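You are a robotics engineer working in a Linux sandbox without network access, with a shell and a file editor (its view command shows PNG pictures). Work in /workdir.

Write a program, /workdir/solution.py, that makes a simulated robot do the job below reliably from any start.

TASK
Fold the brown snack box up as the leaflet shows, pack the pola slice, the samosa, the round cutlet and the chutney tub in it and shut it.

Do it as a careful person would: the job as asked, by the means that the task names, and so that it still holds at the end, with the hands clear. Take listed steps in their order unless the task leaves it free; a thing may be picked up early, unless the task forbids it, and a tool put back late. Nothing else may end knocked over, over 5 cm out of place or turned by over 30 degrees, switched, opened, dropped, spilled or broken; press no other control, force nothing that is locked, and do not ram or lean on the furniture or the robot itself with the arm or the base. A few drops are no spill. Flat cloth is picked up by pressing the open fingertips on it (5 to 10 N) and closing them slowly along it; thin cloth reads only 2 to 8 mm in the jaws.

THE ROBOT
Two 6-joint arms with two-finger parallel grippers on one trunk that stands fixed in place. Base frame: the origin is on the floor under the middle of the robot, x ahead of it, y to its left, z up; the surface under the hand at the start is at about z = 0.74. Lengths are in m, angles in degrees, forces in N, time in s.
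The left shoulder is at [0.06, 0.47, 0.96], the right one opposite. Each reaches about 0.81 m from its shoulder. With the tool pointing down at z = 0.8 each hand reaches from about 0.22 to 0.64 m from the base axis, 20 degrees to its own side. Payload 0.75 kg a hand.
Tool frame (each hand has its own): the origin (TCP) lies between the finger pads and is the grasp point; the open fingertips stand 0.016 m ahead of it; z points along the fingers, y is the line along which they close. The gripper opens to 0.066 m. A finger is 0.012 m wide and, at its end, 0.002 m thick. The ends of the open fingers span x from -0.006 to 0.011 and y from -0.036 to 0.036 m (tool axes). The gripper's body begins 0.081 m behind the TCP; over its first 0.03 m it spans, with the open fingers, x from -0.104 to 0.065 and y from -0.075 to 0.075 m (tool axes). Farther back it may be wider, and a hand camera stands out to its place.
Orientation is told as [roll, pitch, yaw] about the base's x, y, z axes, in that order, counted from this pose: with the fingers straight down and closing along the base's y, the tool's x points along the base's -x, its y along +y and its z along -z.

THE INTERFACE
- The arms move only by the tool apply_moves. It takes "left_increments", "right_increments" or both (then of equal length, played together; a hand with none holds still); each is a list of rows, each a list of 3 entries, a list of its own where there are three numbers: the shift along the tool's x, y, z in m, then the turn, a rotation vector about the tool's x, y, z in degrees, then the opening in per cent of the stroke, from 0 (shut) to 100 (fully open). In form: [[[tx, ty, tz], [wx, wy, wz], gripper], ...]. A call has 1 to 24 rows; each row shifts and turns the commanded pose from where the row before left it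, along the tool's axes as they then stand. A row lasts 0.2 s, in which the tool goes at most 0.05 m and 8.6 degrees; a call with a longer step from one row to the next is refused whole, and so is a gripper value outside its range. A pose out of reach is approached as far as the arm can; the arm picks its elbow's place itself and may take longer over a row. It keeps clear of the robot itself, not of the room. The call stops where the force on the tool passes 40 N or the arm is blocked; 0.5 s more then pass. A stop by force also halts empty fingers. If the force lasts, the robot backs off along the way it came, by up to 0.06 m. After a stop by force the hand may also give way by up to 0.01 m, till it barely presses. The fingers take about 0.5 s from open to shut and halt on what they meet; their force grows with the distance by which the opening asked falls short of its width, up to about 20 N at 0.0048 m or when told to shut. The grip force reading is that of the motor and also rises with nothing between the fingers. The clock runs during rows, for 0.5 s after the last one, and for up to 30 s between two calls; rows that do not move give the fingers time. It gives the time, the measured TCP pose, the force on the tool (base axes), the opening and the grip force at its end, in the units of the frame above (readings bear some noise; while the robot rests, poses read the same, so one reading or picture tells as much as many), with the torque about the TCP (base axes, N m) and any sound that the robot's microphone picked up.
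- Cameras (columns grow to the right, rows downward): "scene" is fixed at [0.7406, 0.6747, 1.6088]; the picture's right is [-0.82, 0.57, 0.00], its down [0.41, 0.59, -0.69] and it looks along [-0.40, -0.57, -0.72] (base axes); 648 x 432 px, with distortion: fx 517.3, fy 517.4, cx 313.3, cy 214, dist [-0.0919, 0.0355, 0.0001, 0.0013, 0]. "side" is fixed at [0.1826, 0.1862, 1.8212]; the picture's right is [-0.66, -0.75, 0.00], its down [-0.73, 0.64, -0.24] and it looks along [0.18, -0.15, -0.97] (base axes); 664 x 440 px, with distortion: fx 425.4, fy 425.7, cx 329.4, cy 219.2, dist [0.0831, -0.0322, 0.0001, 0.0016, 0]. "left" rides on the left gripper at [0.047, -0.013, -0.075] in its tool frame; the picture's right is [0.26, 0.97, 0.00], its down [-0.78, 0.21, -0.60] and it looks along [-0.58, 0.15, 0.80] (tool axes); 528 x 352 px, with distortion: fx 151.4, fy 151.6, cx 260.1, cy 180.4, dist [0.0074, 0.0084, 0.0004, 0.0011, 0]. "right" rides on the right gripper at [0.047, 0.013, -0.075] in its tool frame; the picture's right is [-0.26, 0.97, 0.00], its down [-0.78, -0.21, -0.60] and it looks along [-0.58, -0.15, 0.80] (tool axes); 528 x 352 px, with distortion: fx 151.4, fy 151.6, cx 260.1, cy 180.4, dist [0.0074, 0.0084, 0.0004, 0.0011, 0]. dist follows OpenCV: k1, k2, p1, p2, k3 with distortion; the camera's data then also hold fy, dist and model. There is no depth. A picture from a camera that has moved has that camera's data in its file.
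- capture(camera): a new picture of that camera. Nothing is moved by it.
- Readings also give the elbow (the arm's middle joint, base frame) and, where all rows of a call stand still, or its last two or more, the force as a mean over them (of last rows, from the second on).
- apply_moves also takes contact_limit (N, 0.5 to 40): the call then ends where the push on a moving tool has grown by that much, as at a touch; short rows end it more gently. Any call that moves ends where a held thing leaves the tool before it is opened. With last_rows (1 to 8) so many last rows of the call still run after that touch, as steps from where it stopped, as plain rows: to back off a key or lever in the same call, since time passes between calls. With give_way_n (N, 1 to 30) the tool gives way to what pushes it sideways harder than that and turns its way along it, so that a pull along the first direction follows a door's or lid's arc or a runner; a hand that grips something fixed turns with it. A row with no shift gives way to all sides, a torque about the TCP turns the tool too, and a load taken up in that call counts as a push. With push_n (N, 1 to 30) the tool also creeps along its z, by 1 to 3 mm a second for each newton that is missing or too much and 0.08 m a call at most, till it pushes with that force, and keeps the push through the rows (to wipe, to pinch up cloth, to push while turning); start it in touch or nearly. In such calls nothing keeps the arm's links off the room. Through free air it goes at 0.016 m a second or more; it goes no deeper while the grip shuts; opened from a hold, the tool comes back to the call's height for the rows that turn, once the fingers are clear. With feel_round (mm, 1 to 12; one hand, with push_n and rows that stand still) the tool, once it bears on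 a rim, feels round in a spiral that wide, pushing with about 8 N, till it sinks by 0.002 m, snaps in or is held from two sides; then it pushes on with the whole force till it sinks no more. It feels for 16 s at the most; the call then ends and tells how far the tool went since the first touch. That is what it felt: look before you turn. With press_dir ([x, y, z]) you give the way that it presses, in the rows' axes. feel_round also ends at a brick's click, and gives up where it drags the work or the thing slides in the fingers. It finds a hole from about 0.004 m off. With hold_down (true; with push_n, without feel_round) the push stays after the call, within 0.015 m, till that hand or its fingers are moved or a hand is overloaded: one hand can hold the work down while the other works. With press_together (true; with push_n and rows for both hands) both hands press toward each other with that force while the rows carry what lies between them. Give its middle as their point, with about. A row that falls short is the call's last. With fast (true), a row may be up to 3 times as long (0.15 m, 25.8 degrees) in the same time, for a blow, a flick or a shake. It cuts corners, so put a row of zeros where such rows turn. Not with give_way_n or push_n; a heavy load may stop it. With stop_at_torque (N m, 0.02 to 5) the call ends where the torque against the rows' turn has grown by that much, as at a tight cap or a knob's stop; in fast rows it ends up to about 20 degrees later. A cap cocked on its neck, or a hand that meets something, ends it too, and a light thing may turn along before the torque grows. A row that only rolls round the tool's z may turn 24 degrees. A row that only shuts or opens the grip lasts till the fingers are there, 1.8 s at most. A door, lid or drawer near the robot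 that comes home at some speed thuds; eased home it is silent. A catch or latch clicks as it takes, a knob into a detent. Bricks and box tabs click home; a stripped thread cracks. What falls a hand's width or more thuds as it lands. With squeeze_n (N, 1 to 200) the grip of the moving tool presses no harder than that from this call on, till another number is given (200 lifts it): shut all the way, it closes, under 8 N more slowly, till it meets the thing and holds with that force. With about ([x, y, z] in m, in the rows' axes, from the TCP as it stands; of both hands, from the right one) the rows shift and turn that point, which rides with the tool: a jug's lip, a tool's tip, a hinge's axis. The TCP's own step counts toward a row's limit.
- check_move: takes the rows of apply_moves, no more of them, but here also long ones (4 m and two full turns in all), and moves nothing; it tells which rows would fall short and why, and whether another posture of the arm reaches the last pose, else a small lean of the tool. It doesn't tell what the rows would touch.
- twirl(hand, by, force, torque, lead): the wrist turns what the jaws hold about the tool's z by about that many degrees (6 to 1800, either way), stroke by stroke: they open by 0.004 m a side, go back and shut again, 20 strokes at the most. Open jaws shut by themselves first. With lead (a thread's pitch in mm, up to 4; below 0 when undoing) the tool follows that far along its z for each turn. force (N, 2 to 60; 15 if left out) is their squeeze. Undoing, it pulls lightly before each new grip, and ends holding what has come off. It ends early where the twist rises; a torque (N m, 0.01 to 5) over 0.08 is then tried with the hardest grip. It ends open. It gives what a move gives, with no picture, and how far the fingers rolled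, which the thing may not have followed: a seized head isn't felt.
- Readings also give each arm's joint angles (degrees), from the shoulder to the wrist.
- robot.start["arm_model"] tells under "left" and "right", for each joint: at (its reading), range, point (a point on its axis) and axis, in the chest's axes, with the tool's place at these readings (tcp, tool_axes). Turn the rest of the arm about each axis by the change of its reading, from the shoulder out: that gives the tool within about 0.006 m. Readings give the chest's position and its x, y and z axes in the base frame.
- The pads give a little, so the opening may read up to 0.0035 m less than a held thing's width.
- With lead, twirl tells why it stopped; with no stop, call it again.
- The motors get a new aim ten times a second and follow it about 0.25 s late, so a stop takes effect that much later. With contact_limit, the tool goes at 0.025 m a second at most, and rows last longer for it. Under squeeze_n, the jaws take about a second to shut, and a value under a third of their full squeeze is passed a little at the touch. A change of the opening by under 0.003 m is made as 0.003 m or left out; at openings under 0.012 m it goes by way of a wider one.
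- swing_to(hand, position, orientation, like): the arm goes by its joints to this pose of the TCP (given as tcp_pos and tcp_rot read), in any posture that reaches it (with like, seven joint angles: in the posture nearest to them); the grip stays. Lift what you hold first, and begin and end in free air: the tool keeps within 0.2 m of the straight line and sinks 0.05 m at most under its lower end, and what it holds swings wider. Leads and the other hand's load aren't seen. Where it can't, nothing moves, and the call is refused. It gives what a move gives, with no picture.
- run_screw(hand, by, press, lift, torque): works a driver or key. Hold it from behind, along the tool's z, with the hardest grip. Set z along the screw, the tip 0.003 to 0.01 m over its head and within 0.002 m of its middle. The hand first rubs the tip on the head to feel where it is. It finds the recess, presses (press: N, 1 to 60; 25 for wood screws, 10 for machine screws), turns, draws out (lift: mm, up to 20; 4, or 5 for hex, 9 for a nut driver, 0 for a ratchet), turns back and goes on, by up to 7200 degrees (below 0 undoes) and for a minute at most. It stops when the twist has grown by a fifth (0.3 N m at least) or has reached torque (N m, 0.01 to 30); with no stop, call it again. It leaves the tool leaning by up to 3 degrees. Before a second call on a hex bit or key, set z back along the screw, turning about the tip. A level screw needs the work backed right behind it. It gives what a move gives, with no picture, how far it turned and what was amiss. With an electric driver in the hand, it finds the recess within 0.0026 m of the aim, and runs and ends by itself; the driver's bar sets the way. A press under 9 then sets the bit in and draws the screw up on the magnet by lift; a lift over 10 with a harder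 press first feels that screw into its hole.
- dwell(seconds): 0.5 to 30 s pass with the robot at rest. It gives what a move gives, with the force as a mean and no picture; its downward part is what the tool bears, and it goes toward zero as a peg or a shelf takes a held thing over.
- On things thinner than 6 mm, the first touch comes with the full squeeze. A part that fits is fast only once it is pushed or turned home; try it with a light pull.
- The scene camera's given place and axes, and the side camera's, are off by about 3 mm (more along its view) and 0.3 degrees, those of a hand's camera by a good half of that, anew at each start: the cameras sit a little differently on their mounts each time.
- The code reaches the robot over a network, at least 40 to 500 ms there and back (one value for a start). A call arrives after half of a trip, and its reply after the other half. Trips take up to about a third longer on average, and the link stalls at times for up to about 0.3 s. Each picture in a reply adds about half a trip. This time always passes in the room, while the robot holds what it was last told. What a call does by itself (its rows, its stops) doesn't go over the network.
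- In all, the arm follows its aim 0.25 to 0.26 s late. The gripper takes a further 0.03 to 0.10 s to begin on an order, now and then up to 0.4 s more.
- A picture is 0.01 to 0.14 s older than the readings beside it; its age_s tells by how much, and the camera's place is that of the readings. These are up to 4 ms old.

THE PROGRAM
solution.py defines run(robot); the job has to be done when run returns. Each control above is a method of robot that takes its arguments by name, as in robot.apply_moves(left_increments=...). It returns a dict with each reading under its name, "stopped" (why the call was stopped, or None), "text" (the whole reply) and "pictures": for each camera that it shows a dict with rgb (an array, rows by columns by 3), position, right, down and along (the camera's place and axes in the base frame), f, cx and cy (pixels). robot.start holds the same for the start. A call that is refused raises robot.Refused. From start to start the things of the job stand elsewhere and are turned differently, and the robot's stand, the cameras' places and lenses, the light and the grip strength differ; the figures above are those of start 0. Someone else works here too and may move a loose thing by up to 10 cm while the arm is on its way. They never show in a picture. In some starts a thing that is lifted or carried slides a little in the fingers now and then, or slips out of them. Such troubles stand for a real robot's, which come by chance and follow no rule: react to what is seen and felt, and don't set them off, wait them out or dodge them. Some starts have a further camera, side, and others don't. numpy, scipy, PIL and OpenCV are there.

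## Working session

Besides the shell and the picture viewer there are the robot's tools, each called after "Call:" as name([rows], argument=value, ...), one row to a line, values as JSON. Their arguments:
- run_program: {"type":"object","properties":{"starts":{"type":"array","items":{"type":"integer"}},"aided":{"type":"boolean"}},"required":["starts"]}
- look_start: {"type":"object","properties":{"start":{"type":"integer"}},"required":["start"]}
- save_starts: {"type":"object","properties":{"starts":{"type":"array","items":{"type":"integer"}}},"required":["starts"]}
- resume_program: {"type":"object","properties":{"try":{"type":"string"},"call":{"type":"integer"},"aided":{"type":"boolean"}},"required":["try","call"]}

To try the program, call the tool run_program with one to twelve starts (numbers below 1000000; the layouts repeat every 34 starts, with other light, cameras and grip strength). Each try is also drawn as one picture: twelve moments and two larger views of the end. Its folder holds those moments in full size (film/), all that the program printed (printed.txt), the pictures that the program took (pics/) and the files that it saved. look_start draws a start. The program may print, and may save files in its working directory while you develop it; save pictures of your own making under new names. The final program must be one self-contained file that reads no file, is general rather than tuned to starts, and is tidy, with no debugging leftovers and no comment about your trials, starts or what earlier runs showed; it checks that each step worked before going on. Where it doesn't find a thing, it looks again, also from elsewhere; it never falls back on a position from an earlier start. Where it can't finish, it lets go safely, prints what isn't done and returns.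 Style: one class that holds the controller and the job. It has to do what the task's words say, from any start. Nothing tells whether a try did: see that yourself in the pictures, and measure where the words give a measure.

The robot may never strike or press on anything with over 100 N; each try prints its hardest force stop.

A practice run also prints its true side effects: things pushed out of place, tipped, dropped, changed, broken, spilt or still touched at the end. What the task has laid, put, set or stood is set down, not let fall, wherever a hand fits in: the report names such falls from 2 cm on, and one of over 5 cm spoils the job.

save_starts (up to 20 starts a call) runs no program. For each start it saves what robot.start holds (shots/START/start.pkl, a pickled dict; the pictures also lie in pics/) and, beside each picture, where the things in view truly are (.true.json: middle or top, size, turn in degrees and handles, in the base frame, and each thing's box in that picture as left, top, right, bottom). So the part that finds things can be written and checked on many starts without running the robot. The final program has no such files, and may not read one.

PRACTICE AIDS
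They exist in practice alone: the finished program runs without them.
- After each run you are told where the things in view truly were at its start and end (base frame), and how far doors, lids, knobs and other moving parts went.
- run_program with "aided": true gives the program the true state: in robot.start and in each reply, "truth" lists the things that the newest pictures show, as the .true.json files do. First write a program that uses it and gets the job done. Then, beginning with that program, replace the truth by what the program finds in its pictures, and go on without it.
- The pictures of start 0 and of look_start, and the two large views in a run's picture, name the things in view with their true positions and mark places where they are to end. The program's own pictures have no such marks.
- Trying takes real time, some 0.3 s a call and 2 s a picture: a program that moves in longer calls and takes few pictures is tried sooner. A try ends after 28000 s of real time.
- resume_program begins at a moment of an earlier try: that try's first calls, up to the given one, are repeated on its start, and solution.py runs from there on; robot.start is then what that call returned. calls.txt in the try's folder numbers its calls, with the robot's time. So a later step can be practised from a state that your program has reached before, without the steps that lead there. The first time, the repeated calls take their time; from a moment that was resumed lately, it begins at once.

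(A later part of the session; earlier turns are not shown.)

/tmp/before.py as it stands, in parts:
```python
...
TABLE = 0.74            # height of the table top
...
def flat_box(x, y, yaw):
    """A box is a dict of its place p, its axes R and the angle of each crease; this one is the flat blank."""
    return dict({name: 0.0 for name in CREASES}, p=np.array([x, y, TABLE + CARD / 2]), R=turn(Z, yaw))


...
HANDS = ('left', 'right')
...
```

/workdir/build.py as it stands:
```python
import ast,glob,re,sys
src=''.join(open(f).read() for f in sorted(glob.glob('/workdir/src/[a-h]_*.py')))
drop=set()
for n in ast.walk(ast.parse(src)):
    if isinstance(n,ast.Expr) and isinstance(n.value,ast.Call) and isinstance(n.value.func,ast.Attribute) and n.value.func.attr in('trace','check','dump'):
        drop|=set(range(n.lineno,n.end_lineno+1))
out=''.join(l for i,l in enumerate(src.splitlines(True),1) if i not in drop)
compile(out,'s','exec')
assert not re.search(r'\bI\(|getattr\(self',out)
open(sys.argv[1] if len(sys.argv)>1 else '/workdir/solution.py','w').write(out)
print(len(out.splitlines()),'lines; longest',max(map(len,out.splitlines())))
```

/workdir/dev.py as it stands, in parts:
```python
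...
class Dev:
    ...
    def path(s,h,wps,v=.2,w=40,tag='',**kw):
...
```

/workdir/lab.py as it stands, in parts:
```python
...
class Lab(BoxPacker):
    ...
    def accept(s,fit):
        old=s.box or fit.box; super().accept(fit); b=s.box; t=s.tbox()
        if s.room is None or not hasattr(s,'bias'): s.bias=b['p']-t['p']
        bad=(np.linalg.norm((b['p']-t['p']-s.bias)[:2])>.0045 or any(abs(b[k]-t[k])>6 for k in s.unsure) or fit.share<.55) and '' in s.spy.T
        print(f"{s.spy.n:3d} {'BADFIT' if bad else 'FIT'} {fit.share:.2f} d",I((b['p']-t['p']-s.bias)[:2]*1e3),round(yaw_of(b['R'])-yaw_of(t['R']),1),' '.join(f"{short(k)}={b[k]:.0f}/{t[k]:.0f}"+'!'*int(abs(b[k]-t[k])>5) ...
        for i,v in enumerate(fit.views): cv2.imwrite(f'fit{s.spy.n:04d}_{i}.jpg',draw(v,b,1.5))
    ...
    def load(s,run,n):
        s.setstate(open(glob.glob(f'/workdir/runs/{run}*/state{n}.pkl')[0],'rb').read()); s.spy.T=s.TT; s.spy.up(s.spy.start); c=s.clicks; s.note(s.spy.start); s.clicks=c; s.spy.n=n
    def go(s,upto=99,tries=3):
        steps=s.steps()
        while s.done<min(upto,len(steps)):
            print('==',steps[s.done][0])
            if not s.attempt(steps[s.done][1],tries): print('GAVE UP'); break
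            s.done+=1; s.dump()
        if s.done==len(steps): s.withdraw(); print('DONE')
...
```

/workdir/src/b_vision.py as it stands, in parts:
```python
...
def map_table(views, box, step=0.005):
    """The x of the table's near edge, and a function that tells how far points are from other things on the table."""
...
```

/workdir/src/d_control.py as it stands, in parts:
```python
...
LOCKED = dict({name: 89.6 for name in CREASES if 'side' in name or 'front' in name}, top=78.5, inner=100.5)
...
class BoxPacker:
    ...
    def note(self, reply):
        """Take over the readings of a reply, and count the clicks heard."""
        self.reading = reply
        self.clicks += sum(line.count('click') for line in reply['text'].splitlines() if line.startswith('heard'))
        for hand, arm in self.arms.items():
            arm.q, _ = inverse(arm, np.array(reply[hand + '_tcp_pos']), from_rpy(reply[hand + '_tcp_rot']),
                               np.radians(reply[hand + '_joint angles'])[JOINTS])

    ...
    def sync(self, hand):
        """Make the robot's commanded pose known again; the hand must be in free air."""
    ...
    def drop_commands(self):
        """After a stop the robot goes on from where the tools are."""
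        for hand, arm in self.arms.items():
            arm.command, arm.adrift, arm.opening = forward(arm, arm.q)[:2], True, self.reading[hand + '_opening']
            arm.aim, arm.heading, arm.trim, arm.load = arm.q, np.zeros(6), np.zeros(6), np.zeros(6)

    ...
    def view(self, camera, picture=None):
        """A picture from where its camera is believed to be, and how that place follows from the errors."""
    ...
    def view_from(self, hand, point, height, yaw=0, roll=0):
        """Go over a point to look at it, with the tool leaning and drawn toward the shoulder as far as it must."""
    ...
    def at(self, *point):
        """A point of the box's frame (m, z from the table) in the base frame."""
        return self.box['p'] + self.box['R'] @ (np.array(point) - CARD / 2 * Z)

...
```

Call:
run_program(starts=[2019])

```text
start 2019: the program ran to its end; ended at 1376 s after 875 calls; force stops 1, the hardest at 40 N; side effects: none; picture: runs/143_start2019/film.png
truly, at the start (base frame, m): brown snack box middle [0.472, 0.079, 0.741], turned -19.0 degrees; pola slice middle [0.658, -0.2, 0.761], turned -87.0 degrees; brown snack box inside top [0.472, 0.08, 0.743], turned -19.0 degrees; samosa middle [0.575, -0.205, 0.759], turned -87.0 degrees; round cutlet middle [0.491, -0.209, 0.759], turned 93.0 degrees; chutney tub middle [0.408, -0.214, 0.761], turned -87.0 degrees; brown snack box left side middle [0.357, 0.117, 0.741], turned to 0.0 degrees (shut 90.0, open 0.0); brown snack box left front ear middle [0.316, -0.003, 0.741], turned to -0.0 degrees (shut 90.0, open 0.0); brown snack box left back ear middle [0.398, 0.236, 0.741], turned to 0.0 degrees (shut 90.0, open 0.0); brown snack box front wall middle [0.431,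 -0.041, 0.741], turned to -0.0 degrees (shut 90.0, open 0.0); brown snack box inner wall middle [0.413, -0.092, 0.741], turned to 0.0 degrees (shut 90.0, open 0.0); brown snack box wall top middle [0.422, -0.066, 0.741], turned to -0.0 degrees (shut 90.0, open 0.0); brown snack box back wall middle [0.512, 0.198, 0.741], turned to -0.0 degrees (shut 90.0, open 0.0); small white board middle [0.533, -0.207, 0.745], turned -87.0 degrees; brown snack box right side middle [0.586, 0.04, 0.741], turned to 0.0 degrees (shut 90.0, open 0.0); brown snack box right front ear middle [0.544, -0.081, 0.741], turned to -0.0 degrees (shut 90.0, open 0.0)
truly, at the end (base frame, m): brown snack box middle [0.386, 0.035, 0.741], turned 0.0 degrees; brown snack box inside top [0.386, 0.037, 0.743], turned 0.0 degrees; samosa middle [0.35, 0.077, 0.752], turned -13.0 degrees; chutney tub middle [0.346, -0.005, 0.754], turned -57.0 degrees; small white board middle [0.534, -0.207, 0.745], turned -87.0 degrees; brown snack box wall top middle [0.387, -0.063, 0.79], turned to 80.3 degrees (shut 90.0, open 0.0); brown snack box left front ear middle [0.319, -0.064, 0.766], turned to 89.6 degrees (shut 90.0, open 0.0)
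truly, parts that move: brown snack box left side turns from 90 (shut) to 0 (open) degrees: 0 at the start, 0 to 146.8 on the way, 89.5 at the end; brown snack box left front ear turns from 90 (shut) to 0 (open) degrees: -0 at the start, -27.9 to 153.6 on the way, 89.6 at the end; brown snack box left back ear turns from 90 (shut) to 0 (open) degrees: 0 at the start, -27.9 to 158 on the way, 90.1 at the end; brown snack box front wall turns from 90 (shut) to 0 (open) degrees: -0 at the start, -0.2 to 90.7 on the way, 89.5 at the end; brown snack box inner wall turns from 90 (shut) to 0 (open) degrees: 0 at the start, -0.3 to 111.2 on the way, 99 at the end; brown snack box wall top turns from 90 (shut) to 0 (open) degrees: -0 at the start, -0.9 to 97.1 on the way, 80.3 at the end; brown snack box back wall turns from 90 (shut) to 0 (open) degrees: -0 at the start, -0.6 to 90.5 on the way, 87.5 at the end; brown snack box right side turns from 90 (shut) to 0 (open) degrees: 0 at the start, 0 to 146.1 on the way, 89.5 at the end
The box is folded, packed and shut.
```

```bash
cd /workdir && cp solution.py keep/solution_143.py && cat lab.py | cut -c1-260
```

```text
import os,sys,pickle,glob,time,traceback
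exec(compile(''.join(open(f).read() for f in sorted(glob.glob('/workdir/src/[a-y]_*.py'))),'ALL','exec'))
np.set_printoptions(precision=4,suppress=True,linewidth=220)
TN={'front':'front wall','top':'wall top','inner':'inner wall','back':'back wall','lid':'lid','tuck':'lid flap','near side':'left side','far side':'right side','near front ear':'left front ear','far front ear':'right front ear','near back ear':'left back ear',
def I(v): return ','.join(str(int(round(x))) for x in v)
def short(k): return ''.join(w[0] for w in k.split()) if ' ' in k else k
def draw(view,box,scale=1):
    im=cv2.resize(view['rgb'].clip(0,255).astype('u1')[...,::-1],None,fx=scale,fy=scale,interpolation=cv2.INTER_CUBIC)
    r=visible_rims(view,panel_frames(box))
    if len(r['index']):
        off,cl=find_edges(view,r,3)
        for p,b,o,c in zip(r['pixel'],r['bare'],off,cl):
            col=((0,255,0) if b else (255,255,0)) if c>.3 and abs(o)<1.6 else (0,0,255)
            cv2.circle(im,tuple(np.round(((p+.5)*scale-.5)*16).astype(int)),int(14*scale**.5),col,-1,cv2.LINE_AA,4)
    cs,_=cv2.findContours(cv2.resize(view['hidden'],None,fx=scale,fy=scale).astype('u1'),0,2); cv2.drawContours(im,cs,-1,(255,0,255),1)
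    return im
class Spy:
    def __init__(s,robot):
        s.r=robot; s.start=robot.start; s.Refused=robot.Refused; s.T={}; s.n=0; s.up(robot.start); s.pics=[]
    def up(s,r):
        for t in r.get('truth') or []: s.T[t['name'].replace('brown snack box','').strip()]=t
    def __getattr__(s,k):
        def f(**kw):
            r=getattr(s.r,k)(**kw); s.up(r); s.n+=1
            if k=='capture': s.pics.append((kw['camera'],r['pictures'][kw['camera']]))
            if r.get('stopped') or 'out of reach' in r['text']: print('   !!',s.n,k,str(r.get('stopped'))[:(260 if 'held' in str(r.get('stopped')) else 90)],[l[20:260] for l in r['text'].split('\n') if 'reach' in l])
            snd=[l for l in r['text'].split('\n') if 'heard' in l]
            if snd: print('   ~~',s.n,snd)
            return r
        return f
class Lab(BoxPacker):
    def __init__(s,robot,run=None,n=0):
        sys.stdout=open('out.txt','w',buffering=1); s.spy=s.robot=Spy(robot); s.k=0; s.done=0; s.last={}; s.t0=time.time()
        if run: s.load(run,n)
        else: super().__init__(s.spy)
    def tbox(s,box=None):
        T=s.spy.T; b=dict(box or s.box or flat_box(0,0,0))
        if '' in T: b['p']=np.array(T['']['centre'][:2]+[.7415]); b['R']=turn(Z,T['']['yaw'])
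        for k,n in TN.items():
            if n in T: b[k]=T[n]['now']
        return b
    def ang(s):
        T=s.spy.T
        if '' not in T: return ''
        b=T['']; now={short(k):T[n]['now'] for k,n in TN.items() if n in T}; now['T']=np.array(b['centre'][:2]+[b['yaw']/1e3])*1e3; now['tilt']=b['tilt']
        ch=[k for k in now if np.max(abs(now[k]-s.last.get(k,0)))>.9]; s.last.update({k:now[k] for k in ch})
        return ' '.join(f"{k}={I(np.atleast_1d(now[k]))}" for k in ch)
    def trace(s,h,tag=''):
        if s.box is None: return print(tag)
        r=s.reading; p,R=s.pose(h); a,A=s.aimed(h); Rb=s.box['R']
        print(f"{s.spy.n:3d} {tag} {h[0]}",I(Rb.T@(p-s.at(0,0,0))*1e3),'e',I(Rb.T@(p-a)*1e3),'F',I(Rb.T@r[h+'_wrist_force']),'o',round(r[h+'_opening']*1e3,1),s.ang())
        if 'TROUBLE' in tag and 'stopped' not in tag: print('   ',' < '.join(f.name for f in traceback.extract_tb(sys.exc_info()[2])[::-1][:4]))
    show=trace
    def check(s,fit):
        if fit.share<.6: print(f'   weak {fit.share:.2f} views {len(fit.views)}'); [cv2.imwrite(f'weak{s.spy.n:04d}_{i}.jpg',draw(v,fit.box,1.5)) for i,v in enumerate(fit.views)]
    def accept(s,fit):
        old=s.box or fit.box; super().accept(fit); b=s.box; t=s.tbox()
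        if s.room is None or not hasattr(s,'bias'): s.bias=b['p']-t['p']
        bad=(np.linalg.norm((b['p']-t['p']-s.bias)[:2])>.0045 or any(abs(b[k]-t[k])>6 for k in s.unsure) or fit.share<.55) and '' in s.spy.T
        print(f"{s.spy.n:3d} {'BADFIT' if bad else 'FIT'} {fit.share:.2f} d",I((b['p']-t['p']-s.bias)[:2]*1e3),round(yaw_of(b['R'])-yaw_of(t['R']),1),' '.join(f"{short(k)}={b[k]:.0f}/{t[k]:.0f}"+'!'*int(abs(b[k]-t[k])>5) for k in CREASES if k in s.unsure or (a
        for i,v in enumerate(fit.views): cv2.imwrite(f'fit{s.spy.n:04d}_{i}.jpg',draw(v,b,1.5))
    def look(s,*c,**k):
        st=s.state(); s.spy.pics=[]
        try: return super().look(*c,**k)
        finally: pickle.dump((st,{k:v for k,v in s.reading.items() if k!='pictures'},c,s.spy.pics,s.tbox()),open(f'look{s.spy.n:04d}.pkl','wb'))
    def state(s):
        d={k:v for k,v in s.__dict__.items() if k not in('robot','spy','reading','room','t0')}
        if s.room is not None: d['room_']=[c.cell_contents for c in s.room.__closure__]
        return pickle.dumps(dict(d,TT=s.spy.T))
    def setstate(s,b):
        s.fallen=False; s.__dict__.update(pickle.loads(b)); s.room=None
        if hasattr(s,'room_'):
            low,room,step=s.room_; s.room=lambda points: sample(room,(points[...,:2]-low)/step)
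    def dump(s):
        open(f'state{s.spy.n}.pkl','wb').write(s.state()); print('dump',s.spy.n,'step',s.done,f'real {time.time()-s.t0:.0f}s')
    def load(s,run,n):
        s.setstate(open(glob.glob(f'/workdir/runs/{run}*/state{n}.pkl')[0],'rb').read()); s.spy.T=s.TT; s.spy.up(s.spy.start); c=s.clicks; s.note(s.spy.start); s.clicks=c; s.spy.n=n
    def go(s,upto=99,tries=3):
        steps=s.steps()
        while s.done<min(upto,len(steps)):
            print('==',steps[s.done][0])
            if not s.attempt(steps[s.done][1],tries): print('GAVE UP'); break
            s.done+=1; s.dump()
        if s.done==len(steps): s.withdraw(); print('DONE')
def which(robot):
    t=robot.start['time']; best=[]
    for f in sorted(glob.glob('/workdir/runs/*/state*.pkl'))[::-1]:
        d,n=f.split('/')[-2],int(f.split('state')[-1][:-4])
        try: l=[x for x in open(f'/workdir/runs/{d}/calls.txt') if x.startswith(f'{n} ')]
        except OSError: continue
        if l: best.append((abs(float(l[0].split()[1])-t),d,n))
    e,d,n=min(best,key=lambda b:b[0]); assert e<.8,(e,d,n,t)
    return d,n
```

Call:
save_starts(starts=[2019])

```text
shots/2019: start.pkl, pics/000_scene.true.json, pics/000_right.true.json, pics/000_left.true.json, pics/000_side.true.json
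```

```bash
cd /workdir && cat > solution.py <<'EOF'
import sys; sys.path.insert(0,'/workdir')
from lab import *
def run(robot):
    now=robot.start
    class R:
        start=pickle.load(open('/workdir/shots/2019/start.pkl','rb')); Refused=robot.Refused
        def __getattr__(s,k): return getattr(robot,k)
    s=Lab(R()); s.note(now); s.drop_commands()
    s.box=flat_box(0.386,0.065,6); s.box.update(LOCKED); s.box.update({'near back ear':89,'far back ear':89,'near wing':92.6,'far wing':94,'tuck':57})
    s.doubt[:2,:2]=np.eye(2)*.003**2
    for h in HANDS: s.sync(h)
    views=[s.view(c) for c in s.fixed]
    for hand, middle in (('right', -0.05), ('left', 0.1)):
        for height, yaw, roll in ((0.2, 0, 0), (0.16, -65, 15), (0.16, 60, -15), (0.14, -25, -5)):
            s.view_from(hand, s.at(0, middle, 0), height, yaw, roll)
            picture, doubt = s.picture(hand), s.doubt
            s.accept(s.fit([s.view(hand, picture)], s.box, 0, 0, (25, 25, 25, 16, 16, 12, 8, 5, 3)))
            s.doubt = doubt
            fit = s.fit([s.view(hand, picture)], s.box, 0, 0, (8, 5, 3, 3)); s.accept(fit); views+=fit.views
    for yaw in (-50, 50):
        s.view_from('left', np.array([0.4, 0.5, TABLE]), 0.2, yaw); views.append(s.view('left'))
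    s.table_edge, s.room = map_table(views, s.box)
    s.clicks=2; s.done=7; s.go(13,7)
EOF
```

```text
(no output)
```

Call:
resume_program(try="runs/142_start2019", call=733, aided=true)

```text
start 2019: the program ran to its end; ended at 1643 s after 264 calls; force stops 0; side effects: none; picture: runs/145_start2019/film.png
truly, at the start (base frame, m): brown snack box middle [0.472, 0.079, 0.741], turned -19.0 degrees; pola slice middle [0.658, -0.2, 0.761], turned -87.0 degrees; brown snack box inside top [0.472, 0.08, 0.743], turned -19.0 degrees; samosa middle [0.575, -0.205, 0.759], turned -87.0 degrees; round cutlet middle [0.491, -0.209, 0.759], turned 93.0 degrees; chutney tub middle [0.408, -0.214, 0.761], turned -87.0 degrees; brown snack box left side middle [0.357, 0.117, 0.741], turned to 0.0 degrees (shut 90.0, open 0.0); brown snack box left front ear middle [0.316, -0.003, 0.741], turned to -0.0 degrees (shut 90.0, open 0.0); brown snack box left back ear middle [0.398, 0.236, 0.741], turned to 0.0 degrees (shut 90.0, open 0.0); brown snack box front wall middle [0.431, -0.041, 0.741], turned to -0.0 degrees (shut 90.0, open 0.0); brown snack box inner wall middle [0.413, -0.092, 0.741], turned to 0.0 degrees (shut 90.0, open 0.0); brown snack box wall top middle [0.422, -0.066, 0.741], turned to -0.0 degrees (shut 90.0, open 0.0); brown snack box back wall middle [0.512, 0.198, 0.741], turned to -0.0 degrees (shut 90.0, open 0.0); small white board middle [0.533, -0.207, 0.745], turned -87.0 degrees; brown snack box right side middle [0.586, 0.04, 0.741], turned to 0.0 degrees (shut 90.0, open 0.0); brown snack box right front ear middle [0.544, -0.081, 0.741], turned to -0.0 degrees (shut 90.0, open 0.0)
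truly, at the end (base frame, m): brown snack box middle [0.385, 0.032, 0.741], turned 0.0 degrees; brown snack box inside top [0.385, 0.034, 0.743], turned 0.0 degrees; samosa middle [0.348, 0.073, 0.752], turned -13.0 degrees; chutney tub middle [0.345, -0.009, 0.754], turned -57.0 degrees; small white board middle [0.534, -0.207, 0.745], turned -87.0 degrees; brown snack box wall top middle [0.385, -0.066, 0.79], turned to 81.0 degrees (shut 90.0, open 0.0)
truly, parts that move: brown snack box left side turns from 90 (shut) to 0 (open) degrees: 0 at the start, 0 to 152.8 on the way, 89.9 at the end; brown snack box left front ear turns from 90 (shut) to 0 (open) degrees: -0 at the start, -51 to 153 on the way, 89.6 at the end; brown snack box left back ear turns from 90 (shut) to 0 (open) degrees: 0 at the start, -50.9 to 157.7 on the way, 90 at the end; brown snack box front wall turns from 90 (shut) to 0 (open) degrees: -0 at the start, -0.2 to 90.6 on the way, 89.5 at the end; brown snack box inner wall turns from 90 (shut) to 0 (open) degrees: 0 at the start, -0.8 to 111 on the way, 99.1 at the end; brown snack box wall top turns from 90 (shut) to 0 (open) degrees: -0 at the start, -1 to 98.1 on the way, 81 at the end; brown snack box back wall turns from 90 (shut) to 0 (open) degrees: -0 at the start, -0.7 to 90.5 on the way, 87.5 at the end; brown snack box right side turns from 90 (shut) to 0 (open) degrees: 0 at the start, 0 to 147 on the way, 89.5 at the end
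```

```bash
cd /workdir && grep -n "TROUBLE\|place \|==\|DONE\|GAVE\|grip near" runs/145_start2019/out.txt | cut -c1-160; python3 build.py; cmp solution.py keep/solution_143.py
```

```text
17:== raising the back wall
20: 32 TROUBLE Failure('the lid is out of reach') l -29,540,262 e -1,-1,2 F 2,0,0 o 66.0 
24: 38 place lid 405,65 0.000 now 0.016 l -4,-1,171 e -4,-2,0 F -3,6,0 o 66.0 T=387,66,6
26: 41 grip near side 0 (-1, 0) l -97,-1,37 e -1,2,-2 F 0,0,5 o 2.2 T=386,66,6
36:== packing the pola slice
37: 60 place packing 385,35 0.000 now 0.027 l -91,167,177 e 0,-1,2 F 0,0,-2 o 50.5 
39: 64 grip near side 0 (-1, 0) l -99,-3,36 e -2,0,-3 F -1,0,3 o 2.2 T=401,69,0
48:== packing the samosa
56:== packing the round cutlet
64:== packing the chutney tub
72:== shutting the lid
96:DONE
2107 lines; longest 120
```

Call:
run_program(starts=[2030,2031,2032,2033,2034,2035,2036,2037,2038,2039,2040,2041])

```text
start 2030: the program ran to its end; ended at 1331 s after 818 calls; force stops 0; side effects: none; picture: runs/146_start2030/film.png
truly, at the start (base frame, m): brown snack box middle [0.432, 0.163, 0.741], turned -7.0 degrees; pola slice middle [0.349, -0.217, 0.761], turned 85.0 degrees; brown snack box inside top [0.433, 0.164, 0.743], turned -7.0 degrees; samosa middle [0.432, -0.223, 0.759], turned 85.0 degrees; round cutlet middle [0.516, -0.23, 0.759], turned -95.0 degrees; chutney tub middle [0.598, -0.237, 0.761], turned 85.0 degrees; small white board middle [0.474, -0.227, 0.745], turned 85.0 degrees; brown snack box left front ear middle [0.296, 0.052, 0.741], turned to -0.0 degrees (shut 90.0, open 0.0); brown snack box left side middle [0.313, 0.178, 0.741], turned to 0.0 degrees (shut 90.0, open 0.0); brown snack box inner wall middle [0.409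, -0.016, 0.741], turned to 0.0 degrees (shut 90.0, open 0.0); brown snack box front wall middle [0.416, 0.038, 0.741], turned to -0.0 degrees (shut 90.0, open 0.0); brown snack box wall top middle [0.413, 0.011, 0.741], turned to -0.0 degrees (shut 90.0, open 0.0); brown snack box left back ear middle [0.329, 0.302, 0.741], turned to 0.0 degrees (shut 90.0, open 0.0); brown snack box back wall middle [0.449, 0.287, 0.741], turned to -0.0 degrees (shut 90.0, open 0.0); green napkin middle [0.638, -0.413, 0.763], its own corners [[0.653, -0.417, 0.741], [0.671, -0.31, 0.741], [0.606, -0.345, 0.754], [0.621, -0.533, 0.741]], 23% lying open; brown snack box right front ear middle [0.535, 0.021, 0.741], turned to -0.0 degrees (shut 90.0, open 0.0)
truly, at the end (base frame, m): brown snack box middle [0.394, 0.031, 0.741], turned 1.0 degrees; pola slice middle [0.432, 0.074, 0.754], turned -92.0 degrees; brown snack box inside top [0.394, 0.033, 0.743], turned 1.0 degrees; samosa middle [0.356, 0.069, 0.752], turned -14.0 degrees; chutney tub middle [0.351, -0.011, 0.754], turned 116.0 degrees; small white board middle [0.474, -0.225, 0.745], turned 85.0 degrees; green napkin middle [0.638, -0.413, 0.763], its own corners [[0.653, -0.417, 0.741], [0.671, -0.31, 0.741], [0.606, -0.345, 0.754], [0.621, -0.533, 0.741]], 23% lying open; brown snack box wall top middle [0.395, -0.067, 0.79], turned to 80.7 degrees (shut 90.0, open 0.0); brown snack box left front ear middle [0.328, -0.068, 0.766], turned to 89.6 degrees (shut 90.0, open 0.0)
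truly, parts that move: brown snack box left front ear turns from 90 (shut) to 0 (open) degrees: -0 at the start, -30.4 to 152.7 on the way, 89.6 at the end; brown snack box left side turns from 90 (shut) to 0 (open) degrees: 0 at the start, 0 to 147.3 on the way, 89.6 at the end; brown snack box inner wall turns from 90 (shut) to 0 (open) degrees: 0 at the start, 0 to 108.9 on the way, 98.7 at the end; brown snack box front wall turns from 90 (shut) to 0 (open) degrees: -0 at the start, -0.2 to 90.8 on the way, 89.5 at the end; brown snack box wall top turns from 90 (shut) to 0 (open) degrees: -0 at the start, -0.1 to 97.1 on the way, 80.7 at the end; brown snack box left back ear turns from 90 (shut) to 0 (open) degrees: 0 at the start, -30.4 to 155.6 on the way, 89.7 at the end; brown snack box back wall turns from 90 (shut) to 0 (open) degrees: -0 at the start, -0.6 to 90.5 on the way, 87.5 at the end; brown snack box right front ear turns from 90 (shut) to 0 (open) degrees: -0 at the start, -27.9 to 152.4 on the way, 89.6 at the end
The box is folded, packed and shut.

start 2031: the program ran to its end; ended at 1738 s after 911 calls; force stops 0; side effects: none; picture: runs/146_start2031/film.png
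truly, at the start (base frame, m): brown snack box middle [0.517, 0.215, 0.741], turned -20.0 degrees; pola slice middle [0.474, -0.352, 0.761], turned -174.0 degrees; brown snack box inside top [0.518, 0.217, 0.743], turned -20.0 degrees; samosa middle [0.464, -0.27, 0.759], turned -174.0 degrees; round cutlet middle [0.455, -0.186, 0.759], turned 6.0 degrees; chutney tub middle [0.446, -0.103, 0.761], turned -174.0 degrees; brown snack box left front ear middle [0.359, 0.138, 0.741], turned to -0.0 degrees (shut 90.0, open 0.0); brown snack box inner wall middle [0.454, 0.047, 0.741], turned to 0.0 degrees (shut 90.0, open 0.0); brown snack box wall top middle [0.463, 0.072, 0.741], turned to -0.0 degrees (shut 90.0, open 0.0); brown snack box front wall middle [0.473, 0.097, 0.741], turned to -0.0 degrees (shut 90.0, open 0.0); small white board middle [0.46, -0.227, 0.745], turned -174.0 degrees; brown snack box left side middle [0.404, 0.257, 0.741], turned to 0.0 degrees (shut 90.0, open 0.0); brown snack box right front ear middle [0.585, 0.054, 0.741], turned to -0.0 degrees (shut 90.0, open 0.0); brown snack box left back ear middle [0.448, 0.375, 0.741], turned to 0.0 degrees (shut 90.0, open 0.0); brown snack box right side middle [0.63, 0.173, 0.741], turned to 0.0 degrees (shut 90.0, open 0.0); brown snack box back wall middle [0.561, 0.333, 0.741], turned to -0.0 degrees (shut 90.0, open 0.0)
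truly, at the end (base frame, m): brown snack box middle [0.395, 0.078, 0.741], turned 0.0 degrees; pola slice middle [0.444, 0.125, 0.754], turned -108.0 degrees; brown snack box inside top [0.395, 0.08, 0.743], turned 0.0 degrees; samosa middle [0.358, 0.124, 0.752], turned -11.0 degrees; round cutlet middle [0.437, 0.036, 0.752], turned -113.0 degrees; small white board middle [0.462, -0.227, 0.745], turned -173.0 degrees
truly, parts that move: brown snack box left front ear turns from 90 (shut) to 0 (open) degrees: -0 at the start, -27.9 to 154.4 on the way, 89.6 at the end; brown snack box inner wall turns from 90 (shut) to 0 (open) degrees: 0 at the start, -0.6 to 109.3 on the way, 98.8 at the end; brown snack box wall top turns from 90 (shut) to 0 (open) degrees: -0 at the start, -1 to 97.9 on the way, 80.2 at the end; brown snack box front wall turns from 90 (shut) to 0 (open) degrees: -0 at the start, -0.2 to 90.6 on the way, 89.5 at the end; brown snack box left side turns from 90 (shut) to 0 (open) degrees: 0 at the start, 0 to 146.8 on the way, 89.6 at the end; brown snack box right front ear turns from 90 (shut) to 0 (open) degrees: -0 at the start, -27.9 to 149.3 on the way, 89.6 at the end; brown snack box left back ear turns from 90 (shut) to 0 (open) degrees: 0 at the start, -27.9 to 157.1 on the way, 90 at the end; brown snack box right side turns from 90 (shut) to 0 (open) degrees: 0 at the start, 0 to 146.7 on the way, 89.6 at the end
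The box is folded, packed and shut.

start 2032: the program ran to its end; ended at 1488 s after 940 calls; force stops 0; side effects: none; picture: runs/146_start2032/film.png
truly, at the start (base frame, m): brown snack box middle [0.439, 0.092, 0.741], turned 12.0 degrees; pola slice middle [0.559, -0.199, 0.761], turned -86.0 degrees; brown snack box inside top [0.438, 0.094, 0.743], turned 12.0 degrees; samosa middle [0.476, -0.204, 0.759], turned -86.0 degrees; round cutlet middle [0.392, -0.21, 0.759], turned 94.0 degrees; chutney tub middle [0.309, -0.215, 0.761], turned -86.0 degrees; brown snack box left side middle [0.321, 0.067, 0.741], turned to 0.0 degrees (shut 90.0, open 0.0); small white board middle [0.434, -0.207, 0.745], turned -86.0 degrees; brown snack box left front ear middle [0.347, -0.057, 0.741], turned to -0.0 degrees (shut 90.0, open 0.0); brown snack box left back ear middle [0.295, 0.19, 0.741], turned to 0.0 degrees (shut 90.0, open 0.0); brown snack box inner wall middle [0.476, -0.084, 0.741], turned to 0.0 degrees (shut 90.0, open 0.0); brown snack box front wall middle [0.465, -0.031, 0.741], turned to -0.0 degrees (shut 90.0, open 0.0); brown snack box wall top middle [0.471, -0.057, 0.741], turned to -0.0 degrees (shut 90.0, open 0.0); brown snack box back wall middle [0.412, 0.215, 0.741], turned to -0.0 degrees (shut 90.0, open 0.0); brown snack box right side middle [0.557, 0.118, 0.741], turned to 0.0 degrees (shut 90.0, open 0.0); brown snack box left lid wing middle [0.278, 0.313, 0.741], turned to 0.0 degrees (shut 90.0, open 0.0)
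truly, at the end (base frame, m): brown snack box middle [0.383, 0.016, 0.741], turned 0.0 degrees; brown snack box inside top [0.383, 0.018, 0.743], turned 0.0 degrees; small white board middle [0.436, -0.206, 0.745], turned -86.0 degrees; green napkin middle [0.638, -0.413, 0.763], its own corners [[0.653, -0.417, 0.741], [0.671, -0.31, 0.741], [0.606, -0.345, 0.754], [0.621, -0.533, 0.741]], 23% lying open; brown snack box wall top middle [0.383, -0.082, 0.79], turned to 80.6 degrees (shut 90.0, open 0.0); brown snack box front wall middle [0.383, -0.086, 0.766], turned to 89.5 degrees (shut 90.0, open 0.0)
truly, parts that move: brown snack box left side turns from 90 (shut) to 0 (open) degrees: 0 at the start, 0 to 147.7 on the way, 89.6 at the end; brown snack box left front ear turns from 90 (shut) to 0 (open) degrees: -0 at the start, -31.9 to 152.6 on the way, 89.6 at the end; brown snack box left back ear turns from 90 (shut) to 0 (open) degrees: 0 at the start, -31.9 to 156.8 on the way, 89.5 at the end; brown snack box inner wall turns from 90 (shut) to 0 (open) degrees: 0 at the start, -0.1 to 110.7 on the way, 98.5 at the end; brown snack box front wall turns from 90 (shut) to 0 (open) degrees: -0 at the start, -0.2 to 90.6 on the way, 89.5 at the end; brown snack box wall top turns from 90 (shut) to 0 (open) degrees: -0 at the start, -1.1 to 97.9 on the way, 80.6 at the end; brown snack box back wall turns from 90 (shut) to 0 (open) degrees: -0 at the start, -1 to 90.5 on the way, 87.5 at the end; brown snack box right side turns from 90 (shut) to 0 (open) degrees: 0 at the start, 0 to 154.8 on the way, 90.1 at the end
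The box is folded, packed and shut.

start 2033: the program ran to its end; ended at 1454 s after 869 calls; force stops 0; side effects: none; picture: runs/146_start2033/film.png
truly, at the start (base frame, m): brown snack box middle [0.452, 0.177, 0.742], turned -18.0 degrees; pola slice middle [0.38, -0.231, 0.761], turned 104.0 degrees; brown snack box inside top [0.452, 0.179, 0.743], turned -18.0 degrees; samosa middle [0.46, -0.21, 0.759], turned 104.0 degrees; round cutlet middle [0.542, -0.19, 0.759], turned -76.0 degrees; chutney tub middle [0.623, -0.17, 0.761], turned 104.0 degrees; brown snack box left side middle [0.337, 0.216, 0.742], turned to -0.0 degrees (shut 90.0, open 0.0); brown snack box front wall middle [0.412, 0.058, 0.742], turned to -0.0 degrees (shut 90.0, open 0.0); brown snack box left front ear middle [0.297, 0.095, 0.742], turned to -0.0 degrees (shut 90.0, open 0.0); brown snack box wall top middle [0.403, 0.032, 0.742], turned to 0.0 degrees (shut 90.0, open 0.0); brown snack box inner wall middle [0.395, 0.006, 0.742], turned to 0.0 degrees (shut 90.0, open 0.0); brown snack box left back ear middle [0.377, 0.334, 0.742], turned to 0.0 degrees (shut 90.0, open 0.0); small white board middle [0.501, -0.2, 0.745], turned 104.0 degrees; brown snack box back wall middle [0.491, 0.297, 0.742], turned to -0.0 degrees (shut 90.0, open 0.0); brown snack box right side middle [0.566, 0.139, 0.742], turned to -0.0 degrees (shut 90.0, open 0.0); brown snack box right front ear middle [0.526, 0.018, 0.742], turned to -0.0 degrees (shut 90.0, open 0.0)
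truly, at the end (base frame, m): brown snack box middle [0.383, 0.026, 0.741], turned 0.0 degrees; pola slice middle [0.419, 0.069, 0.754], turned -90.0 degrees; brown snack box inside top [0.383, 0.028, 0.743], turned 0.0 degrees; round cutlet middle [0.429, -0.018, 0.752], turned -151.0 degrees; small white board middle [0.502, -0.2, 0.745], turned 104.0 degrees; green napkin middle [0.638, -0.414, 0.763], its own corners [[0.653, -0.417, 0.741], [0.671, -0.31, 0.741], [0.606, -0.345, 0.754], [0.621, -0.533, 0.741]], 23% lying open; brown snack box wall top middle [0.384, -0.072, 0.79], turned to 80.3 degrees (shut 90.0, open 0.0); brown snack box left front ear middle [0.316, -0.073, 0.766], turned to 89.6 degrees (shut 90.0, open 0.0)
truly, parts that move: brown snack box left side turns from 90 (shut) to 0 (open) degrees: -0 at the start, -0 to 147.2 on the way, 89.6 at the end; brown snack box front wall turns from 90 (shut) to 0 (open) degrees: -0 at the start, -0.2 to 90.5 on the way, 89.5 at the end; brown snack box left front ear turns from 90 (shut) to 0 (open) degrees: -0 at the start, -27.8 to 153.1 on the way, 89.6 at the end; brown snack box wall top turns from 90 (shut) to 0 (open) degrees: 0 at the start, -0.9 to 97.9 on the way, 80.3 at the end; brown snack box inner wall turns from 90 (shut) to 0 (open) degrees: 0 at the start, -0.1 to 111.6 on the way, 98.7 at the end; brown snack box left back ear turns from 90 (shut) to 0 (open) degrees: 0 at the start, -27.9 to 157.5 on the way, 90.1 at the end; brown snack box back wall turns from 90 (shut) to 0 (open) degrees: -0 at the start, -0.3 to 90.5 on the way, 87.5 at the end; brown snack box right side turns from 90 (shut) to 0 (open) degrees: -0 at the start, -0 to 149.8 on the way, 89.6 at the end
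The box is folded, packed and shut.

start 2034: the program ran to its end; ended at 1280 s after 786 calls; force stops 1, the hardest at 46 N; side effects: none; picture: runs/146_start2034/film.png
truly, at the start (base frame, m): brown snack box middle [0.396, 0.122, 0.741], turned 18.0 degrees; pola slice middle [0.56, -0.196, 0.761], turned -90.0 degrees; brown snack box inside top [0.395, 0.124, 0.743], turned 18.0 degrees; samosa middle [0.477, -0.197, 0.759], turned -90.0 degrees; round cutlet middle [0.393, -0.197, 0.759], turned 90.0 degrees; chutney tub middle [0.31, -0.197, 0.761], turned -90.0 degrees; brown snack box left side middle [0.281, 0.086, 0.741], turned to 0.0 degrees (shut 90.0, open 0.0); brown snack box front wall middle [0.434, 0.003, 0.741], turned to -0.0 degrees (shut 90.0, open 0.0); brown snack box left front ear middle [0.32, -0.036, 0.741], turned to -0.0 degrees (shut 90.0, open 0.0); brown snack box back wall middle [0.357, 0.242, 0.741], turned to -0.0 degrees (shut 90.0, open 0.0); brown snack box left back ear middle [0.243, 0.205, 0.741], turned to 0.0 degrees (shut 90.0, open 0.0); brown snack box wall top middle [0.442, -0.023, 0.741], turned to -0.0 degrees (shut 90.0, open 0.0); brown snack box right side middle [0.511, 0.159, 0.741], turned to 0.0 degrees (shut 90.0, open 0.0); brown snack box inner wall middle [0.451, -0.049, 0.741], turned to 0.0 degrees (shut 90.0, open 0.0); small white board middle [0.435, -0.197, 0.745], turned -90.0 degrees; brown snack box right front ear middle [0.549, 0.038, 0.741], turned to -0.0 degrees (shut 90.0, open 0.0)
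truly, at the end (base frame, m): brown snack box middle [0.387, 0.015, 0.741], turned 3.0 degrees; pola slice middle [0.435, 0.062, 0.754], turned -118.0 degrees; brown snack box inside top [0.387, 0.017, 0.743], turned 3.0 degrees; round cutlet middle [0.43, -0.026, 0.752], turned 2.0 degrees; chutney tub middle [0.35, -0.026, 0.754], turned -74.0 degrees; small white board middle [0.435, -0.197, 0.745], turned -90.0 degrees; green napkin middle [0.638, -0.414, 0.763], its own corners [[0.653, -0.417, 0.741], [0.671, -0.31, 0.741], [0.606, -0.345, 0.754], [0.621, -0.533, 0.741]], 23% lying open; brown snack box wall top middle [0.391, -0.083, 0.79], turned to 79.8 degrees (shut 90.0, open 0.0); brown snack box left front ear middle [0.324, -0.086, 0.766], turned to 89.6 degrees (shut 90.0, open 0.0); brown snack box front wall middle [0.391, -0.087, 0.766], turned to 89.5 degrees (shut 90.0, open 0.0); brown snack box inner wall middle [0.391, -0.08, 0.767], turned to 99.2 degrees (shut 90.0, open 0.0)
truly, parts that move: brown snack box left side turns from 90 (shut) to 0 (open) degrees: 0 at the start, 0 to 145.3 on the way, 89.3 at the end; brown snack box front wall turns from 90 (shut) to 0 (open) degrees: -0 at the start, -0.2 to 90.5 on the way, 89.5 at the end; brown snack box left front ear turns from 90 (shut) to 0 (open) degrees: -0 at the start, -25.3 to 153.7 on the way, 89.6 at the end; brown snack box back wall turns from 90 (shut) to 0 (open) degrees: -0 at the start, -0.8 to 90.5 on the way, 87.5 at the end; brown snack box left back ear turns from 90 (shut) to 0 (open) degrees: 0 at the start, -25.3 to 157.1 on the way, 90 at the end; brown snack box wall top turns from 90 (shut) to 0 (open) degrees: -0 at the start, -1.2 to 97.2 on the way, 79.8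 at the end; brown snack box right side turns from 90 (shut) to 0 (open) degrees: 0 at the start, 0 to 147.5 on the way, 89.4 at the end; brown snack box inner wall turns from 90 (shut) to 0 (open) degrees: 0 at the start, 0 to 109.3 on the way, 99.2 at the end
The box is folded, packed and shut.

start 2035: the program ran to its end; ended at 382 s after 227 calls; force stops 1, the hardest at 40 N; side effects: snack box is still touched; picture: runs/146_start2035/film.png
truly, at the start (base frame, m): brown snack box middle [0.488, 0.135, 0.741], turned -8.0 degrees; pola slice middle [0.65, -0.177, 0.761], turned -90.0 degrees; brown snack box inside top [0.488, 0.137, 0.743], turned -8.0 degrees; samosa middle [0.568, -0.178, 0.759], turned -90.0 degrees; round cutlet middle [0.483, -0.178, 0.759], turned 90.0 degrees; chutney tub middle [0.4, -0.178, 0.761], turned -90.0 degrees; brown snack box left side middle [0.368, 0.151, 0.741], turned to 0.0 degrees (shut 90.0, open 0.0); brown snack box left front ear middle [0.351, 0.025, 0.741], turned to -0.0 degrees (shut 90.0, open 0.0); brown snack box front wall middle [0.471, 0.01, 0.741], turned to -0.0 degrees (shut 90.0, open 0.0); brown snack box wall top middle [0.467, -0.017, 0.741], turned to -0.0 degrees (shut 90.0, open 0.0); small white board middle [0.525, -0.178, 0.745], turned -90.0 degrees; brown snack box inner wall middle [0.464, -0.043, 0.741], turned to 0.0 degrees (shut 90.0, open 0.0); brown snack box left back ear middle [0.385, 0.275, 0.741], turned to 0.0 degrees (shut 90.0, open 0.0); brown snack box back wall middle [0.505, 0.26, 0.741], turned to -0.0 degrees (shut 90.0, open 0.0); brown snack box right side middle [0.607, 0.119, 0.741], turned to 0.0 degrees (shut 90.0, open 0.0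); brown snack box right front ear middle [0.59, -0.007, 0.741], turned to -0.0 degrees (shut 90.0, open 0.0)
truly, at the end (base frame, m): brown snack box middle [0.307, 0.669, 1.061], turned 88.0 degrees; pola slice middle [0.65, -0.177, 0.761], turned -90.0 degrees; brown snack box inside top [0.305, 0.667, 1.062], turned 88.0 degrees; samosa middle [0.568, -0.178, 0.759], turned -90.0 degrees; round cutlet middle [0.483, -0.178, 0.759], turned 90.0 degrees; chutney tub middle [0.4, -0.178, 0.761], turned -90.0 degrees; brown snack box left side middle [0.305, 0.617, 0.952], turned to 0.3 degrees (shut 90.0, open 0.0); brown snack box left back ear middle [0.179, 0.619, 0.954], turned to 0.4 degrees (shut 90.0, open 0.0); brown snack box left front ear middle [0.432, 0.616, 0.951], turned to 0.0 degrees (shut 90.0, open 0.0); brown snack box back wall middle [0.181, 0.671, 1.062], turned to -2.5 degrees (shut 90.0, open 0.0); brown snack box front wall middle [0.432, 0.667, 1.06], turned to 0.1 degrees (shut 90.0, open 0.0); brown snack box wall top middle [0.46, 0.667, 1.059], turned to -0.1 degrees (shut 90.0, open 0.0); brown snack box right side middle [0.308, 0.689, 1.16], turned to 85.5 degrees (shut 90.0, open 0.0); brown snack box inner wall middle [0.487, 0.666, 1.059], turned to -0.0 degrees (shut 90.0, open 0.0); brown snack box right back ear middle [0.183, 0.693, 1.166], turned to -10.4 degrees (shut 90.0, open 0.0); brown snack box right front ear middle [0.435, 0.69, 1.163], turned to -10.4 degrees (shut 90.0, open 0.0)
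truly, parts that move: brown snack box left side turns from 90 (shut) to 0 (open) degrees: 0 at the start, 0 to 0.3 on the way, 0.3 at the end; brown snack box left front ear turns from 90 (shut) to 0 (open) degrees: -0 at the start, -0 to 0.2 on the way, 0 at the end; brown snack box front wall turns from 90 (shut) to 0 (open) degrees: -0 at the start, -0 to 0.5 on the way, 0.1 at the end; brown snack box wall top turns from 90 (shut) to 0 (open) degrees: -0 at the start, -0.1 to -0 on the way, -0.1 at the end; brown snack box inner wall turns from 90 (shut) to 0 (open) degrees: 0 at the start, 0 to 0 on the way, -0 at the end; brown snack box left back ear turns from 90 (shut) to 0 (open) degrees: 0 at the start, 0 to 0.6 on the way, 0.4 at the end; brown snack box back wall turns from 90 (shut) to 0 (open) degrees: -0 at the start, -8.6 to 0.1 on the way, -2.5 at the end; brown snack box right side turns from 90 (shut) to 0 (open) degrees: 0 at the start, 0 to 147 on the way, 85.5 at the end
Stopped because the box is not to be made out. Not done: raising the sides, turning the ears in, creasing the flange, raising the front wall, locking the front wall, folding the flaps of the lid, raising the back wall, packing the pola slice, packing the samosa, packing the round cutlet, packing the chutney tub, shutting the lid.

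start 2036: the program ran to its end; ended at 1654 s after 913 calls; force stops 1, the hardest at 40 N; side effects: none; picture: runs/146_start2036/film.png
truly, at the start (base frame, m): brown snack box middle [0.489, 0.174, 0.741], turned 2.0 degrees; pola slice middle [0.553, -0.196, 0.761], turned -90.0 degrees; brown snack box inside top [0.489, 0.176, 0.743], turned 2.0 degrees; samosa middle [0.471, -0.197, 0.759], turned -90.0 degrees; round cutlet middle [0.387, -0.198, 0.759], turned 90.0 degrees; chutney tub middle [0.304, -0.198, 0.761], turned -90.0 degrees; brown snack box left front ear middle [0.373, 0.043, 0.741], turned to -0.0 degrees (shut 90.0, open 0.0); small white board middle [0.428, -0.197, 0.745], turned -90.0 degrees; brown snack box left side middle [0.369, 0.17, 0.741], turned to 0.0 degrees (shut 90.0, open 0.0); brown snack box front wall middle [0.493, 0.048, 0.741], turned to -0.0 degrees (shut 90.0, open 0.0); brown snack box wall top middle [0.494, 0.021, 0.741], turned to -0.0 degrees (shut 90.0, open 0.0); brown snack box inner wall middle [0.495, -0.006, 0.741], turned to 0.0 degrees (shut 90.0, open 0.0); brown snack box left back ear middle [0.365, 0.295, 0.741], turned to 0.0 degrees (shut 90.0, open 0.0); brown snack box back wall middle [0.485, 0.3, 0.741], turned to -0.0 degrees (shut 90.0, open 0.0); brown snack box right front ear middle [0.614, 0.051, 0.741], turned to -0.0 degrees (shut 90.0, open 0.0); brown snack box right side middle [0.61, 0.178, 0.741], turned to 0.0 degrees (shut 90.0, open 0.0)
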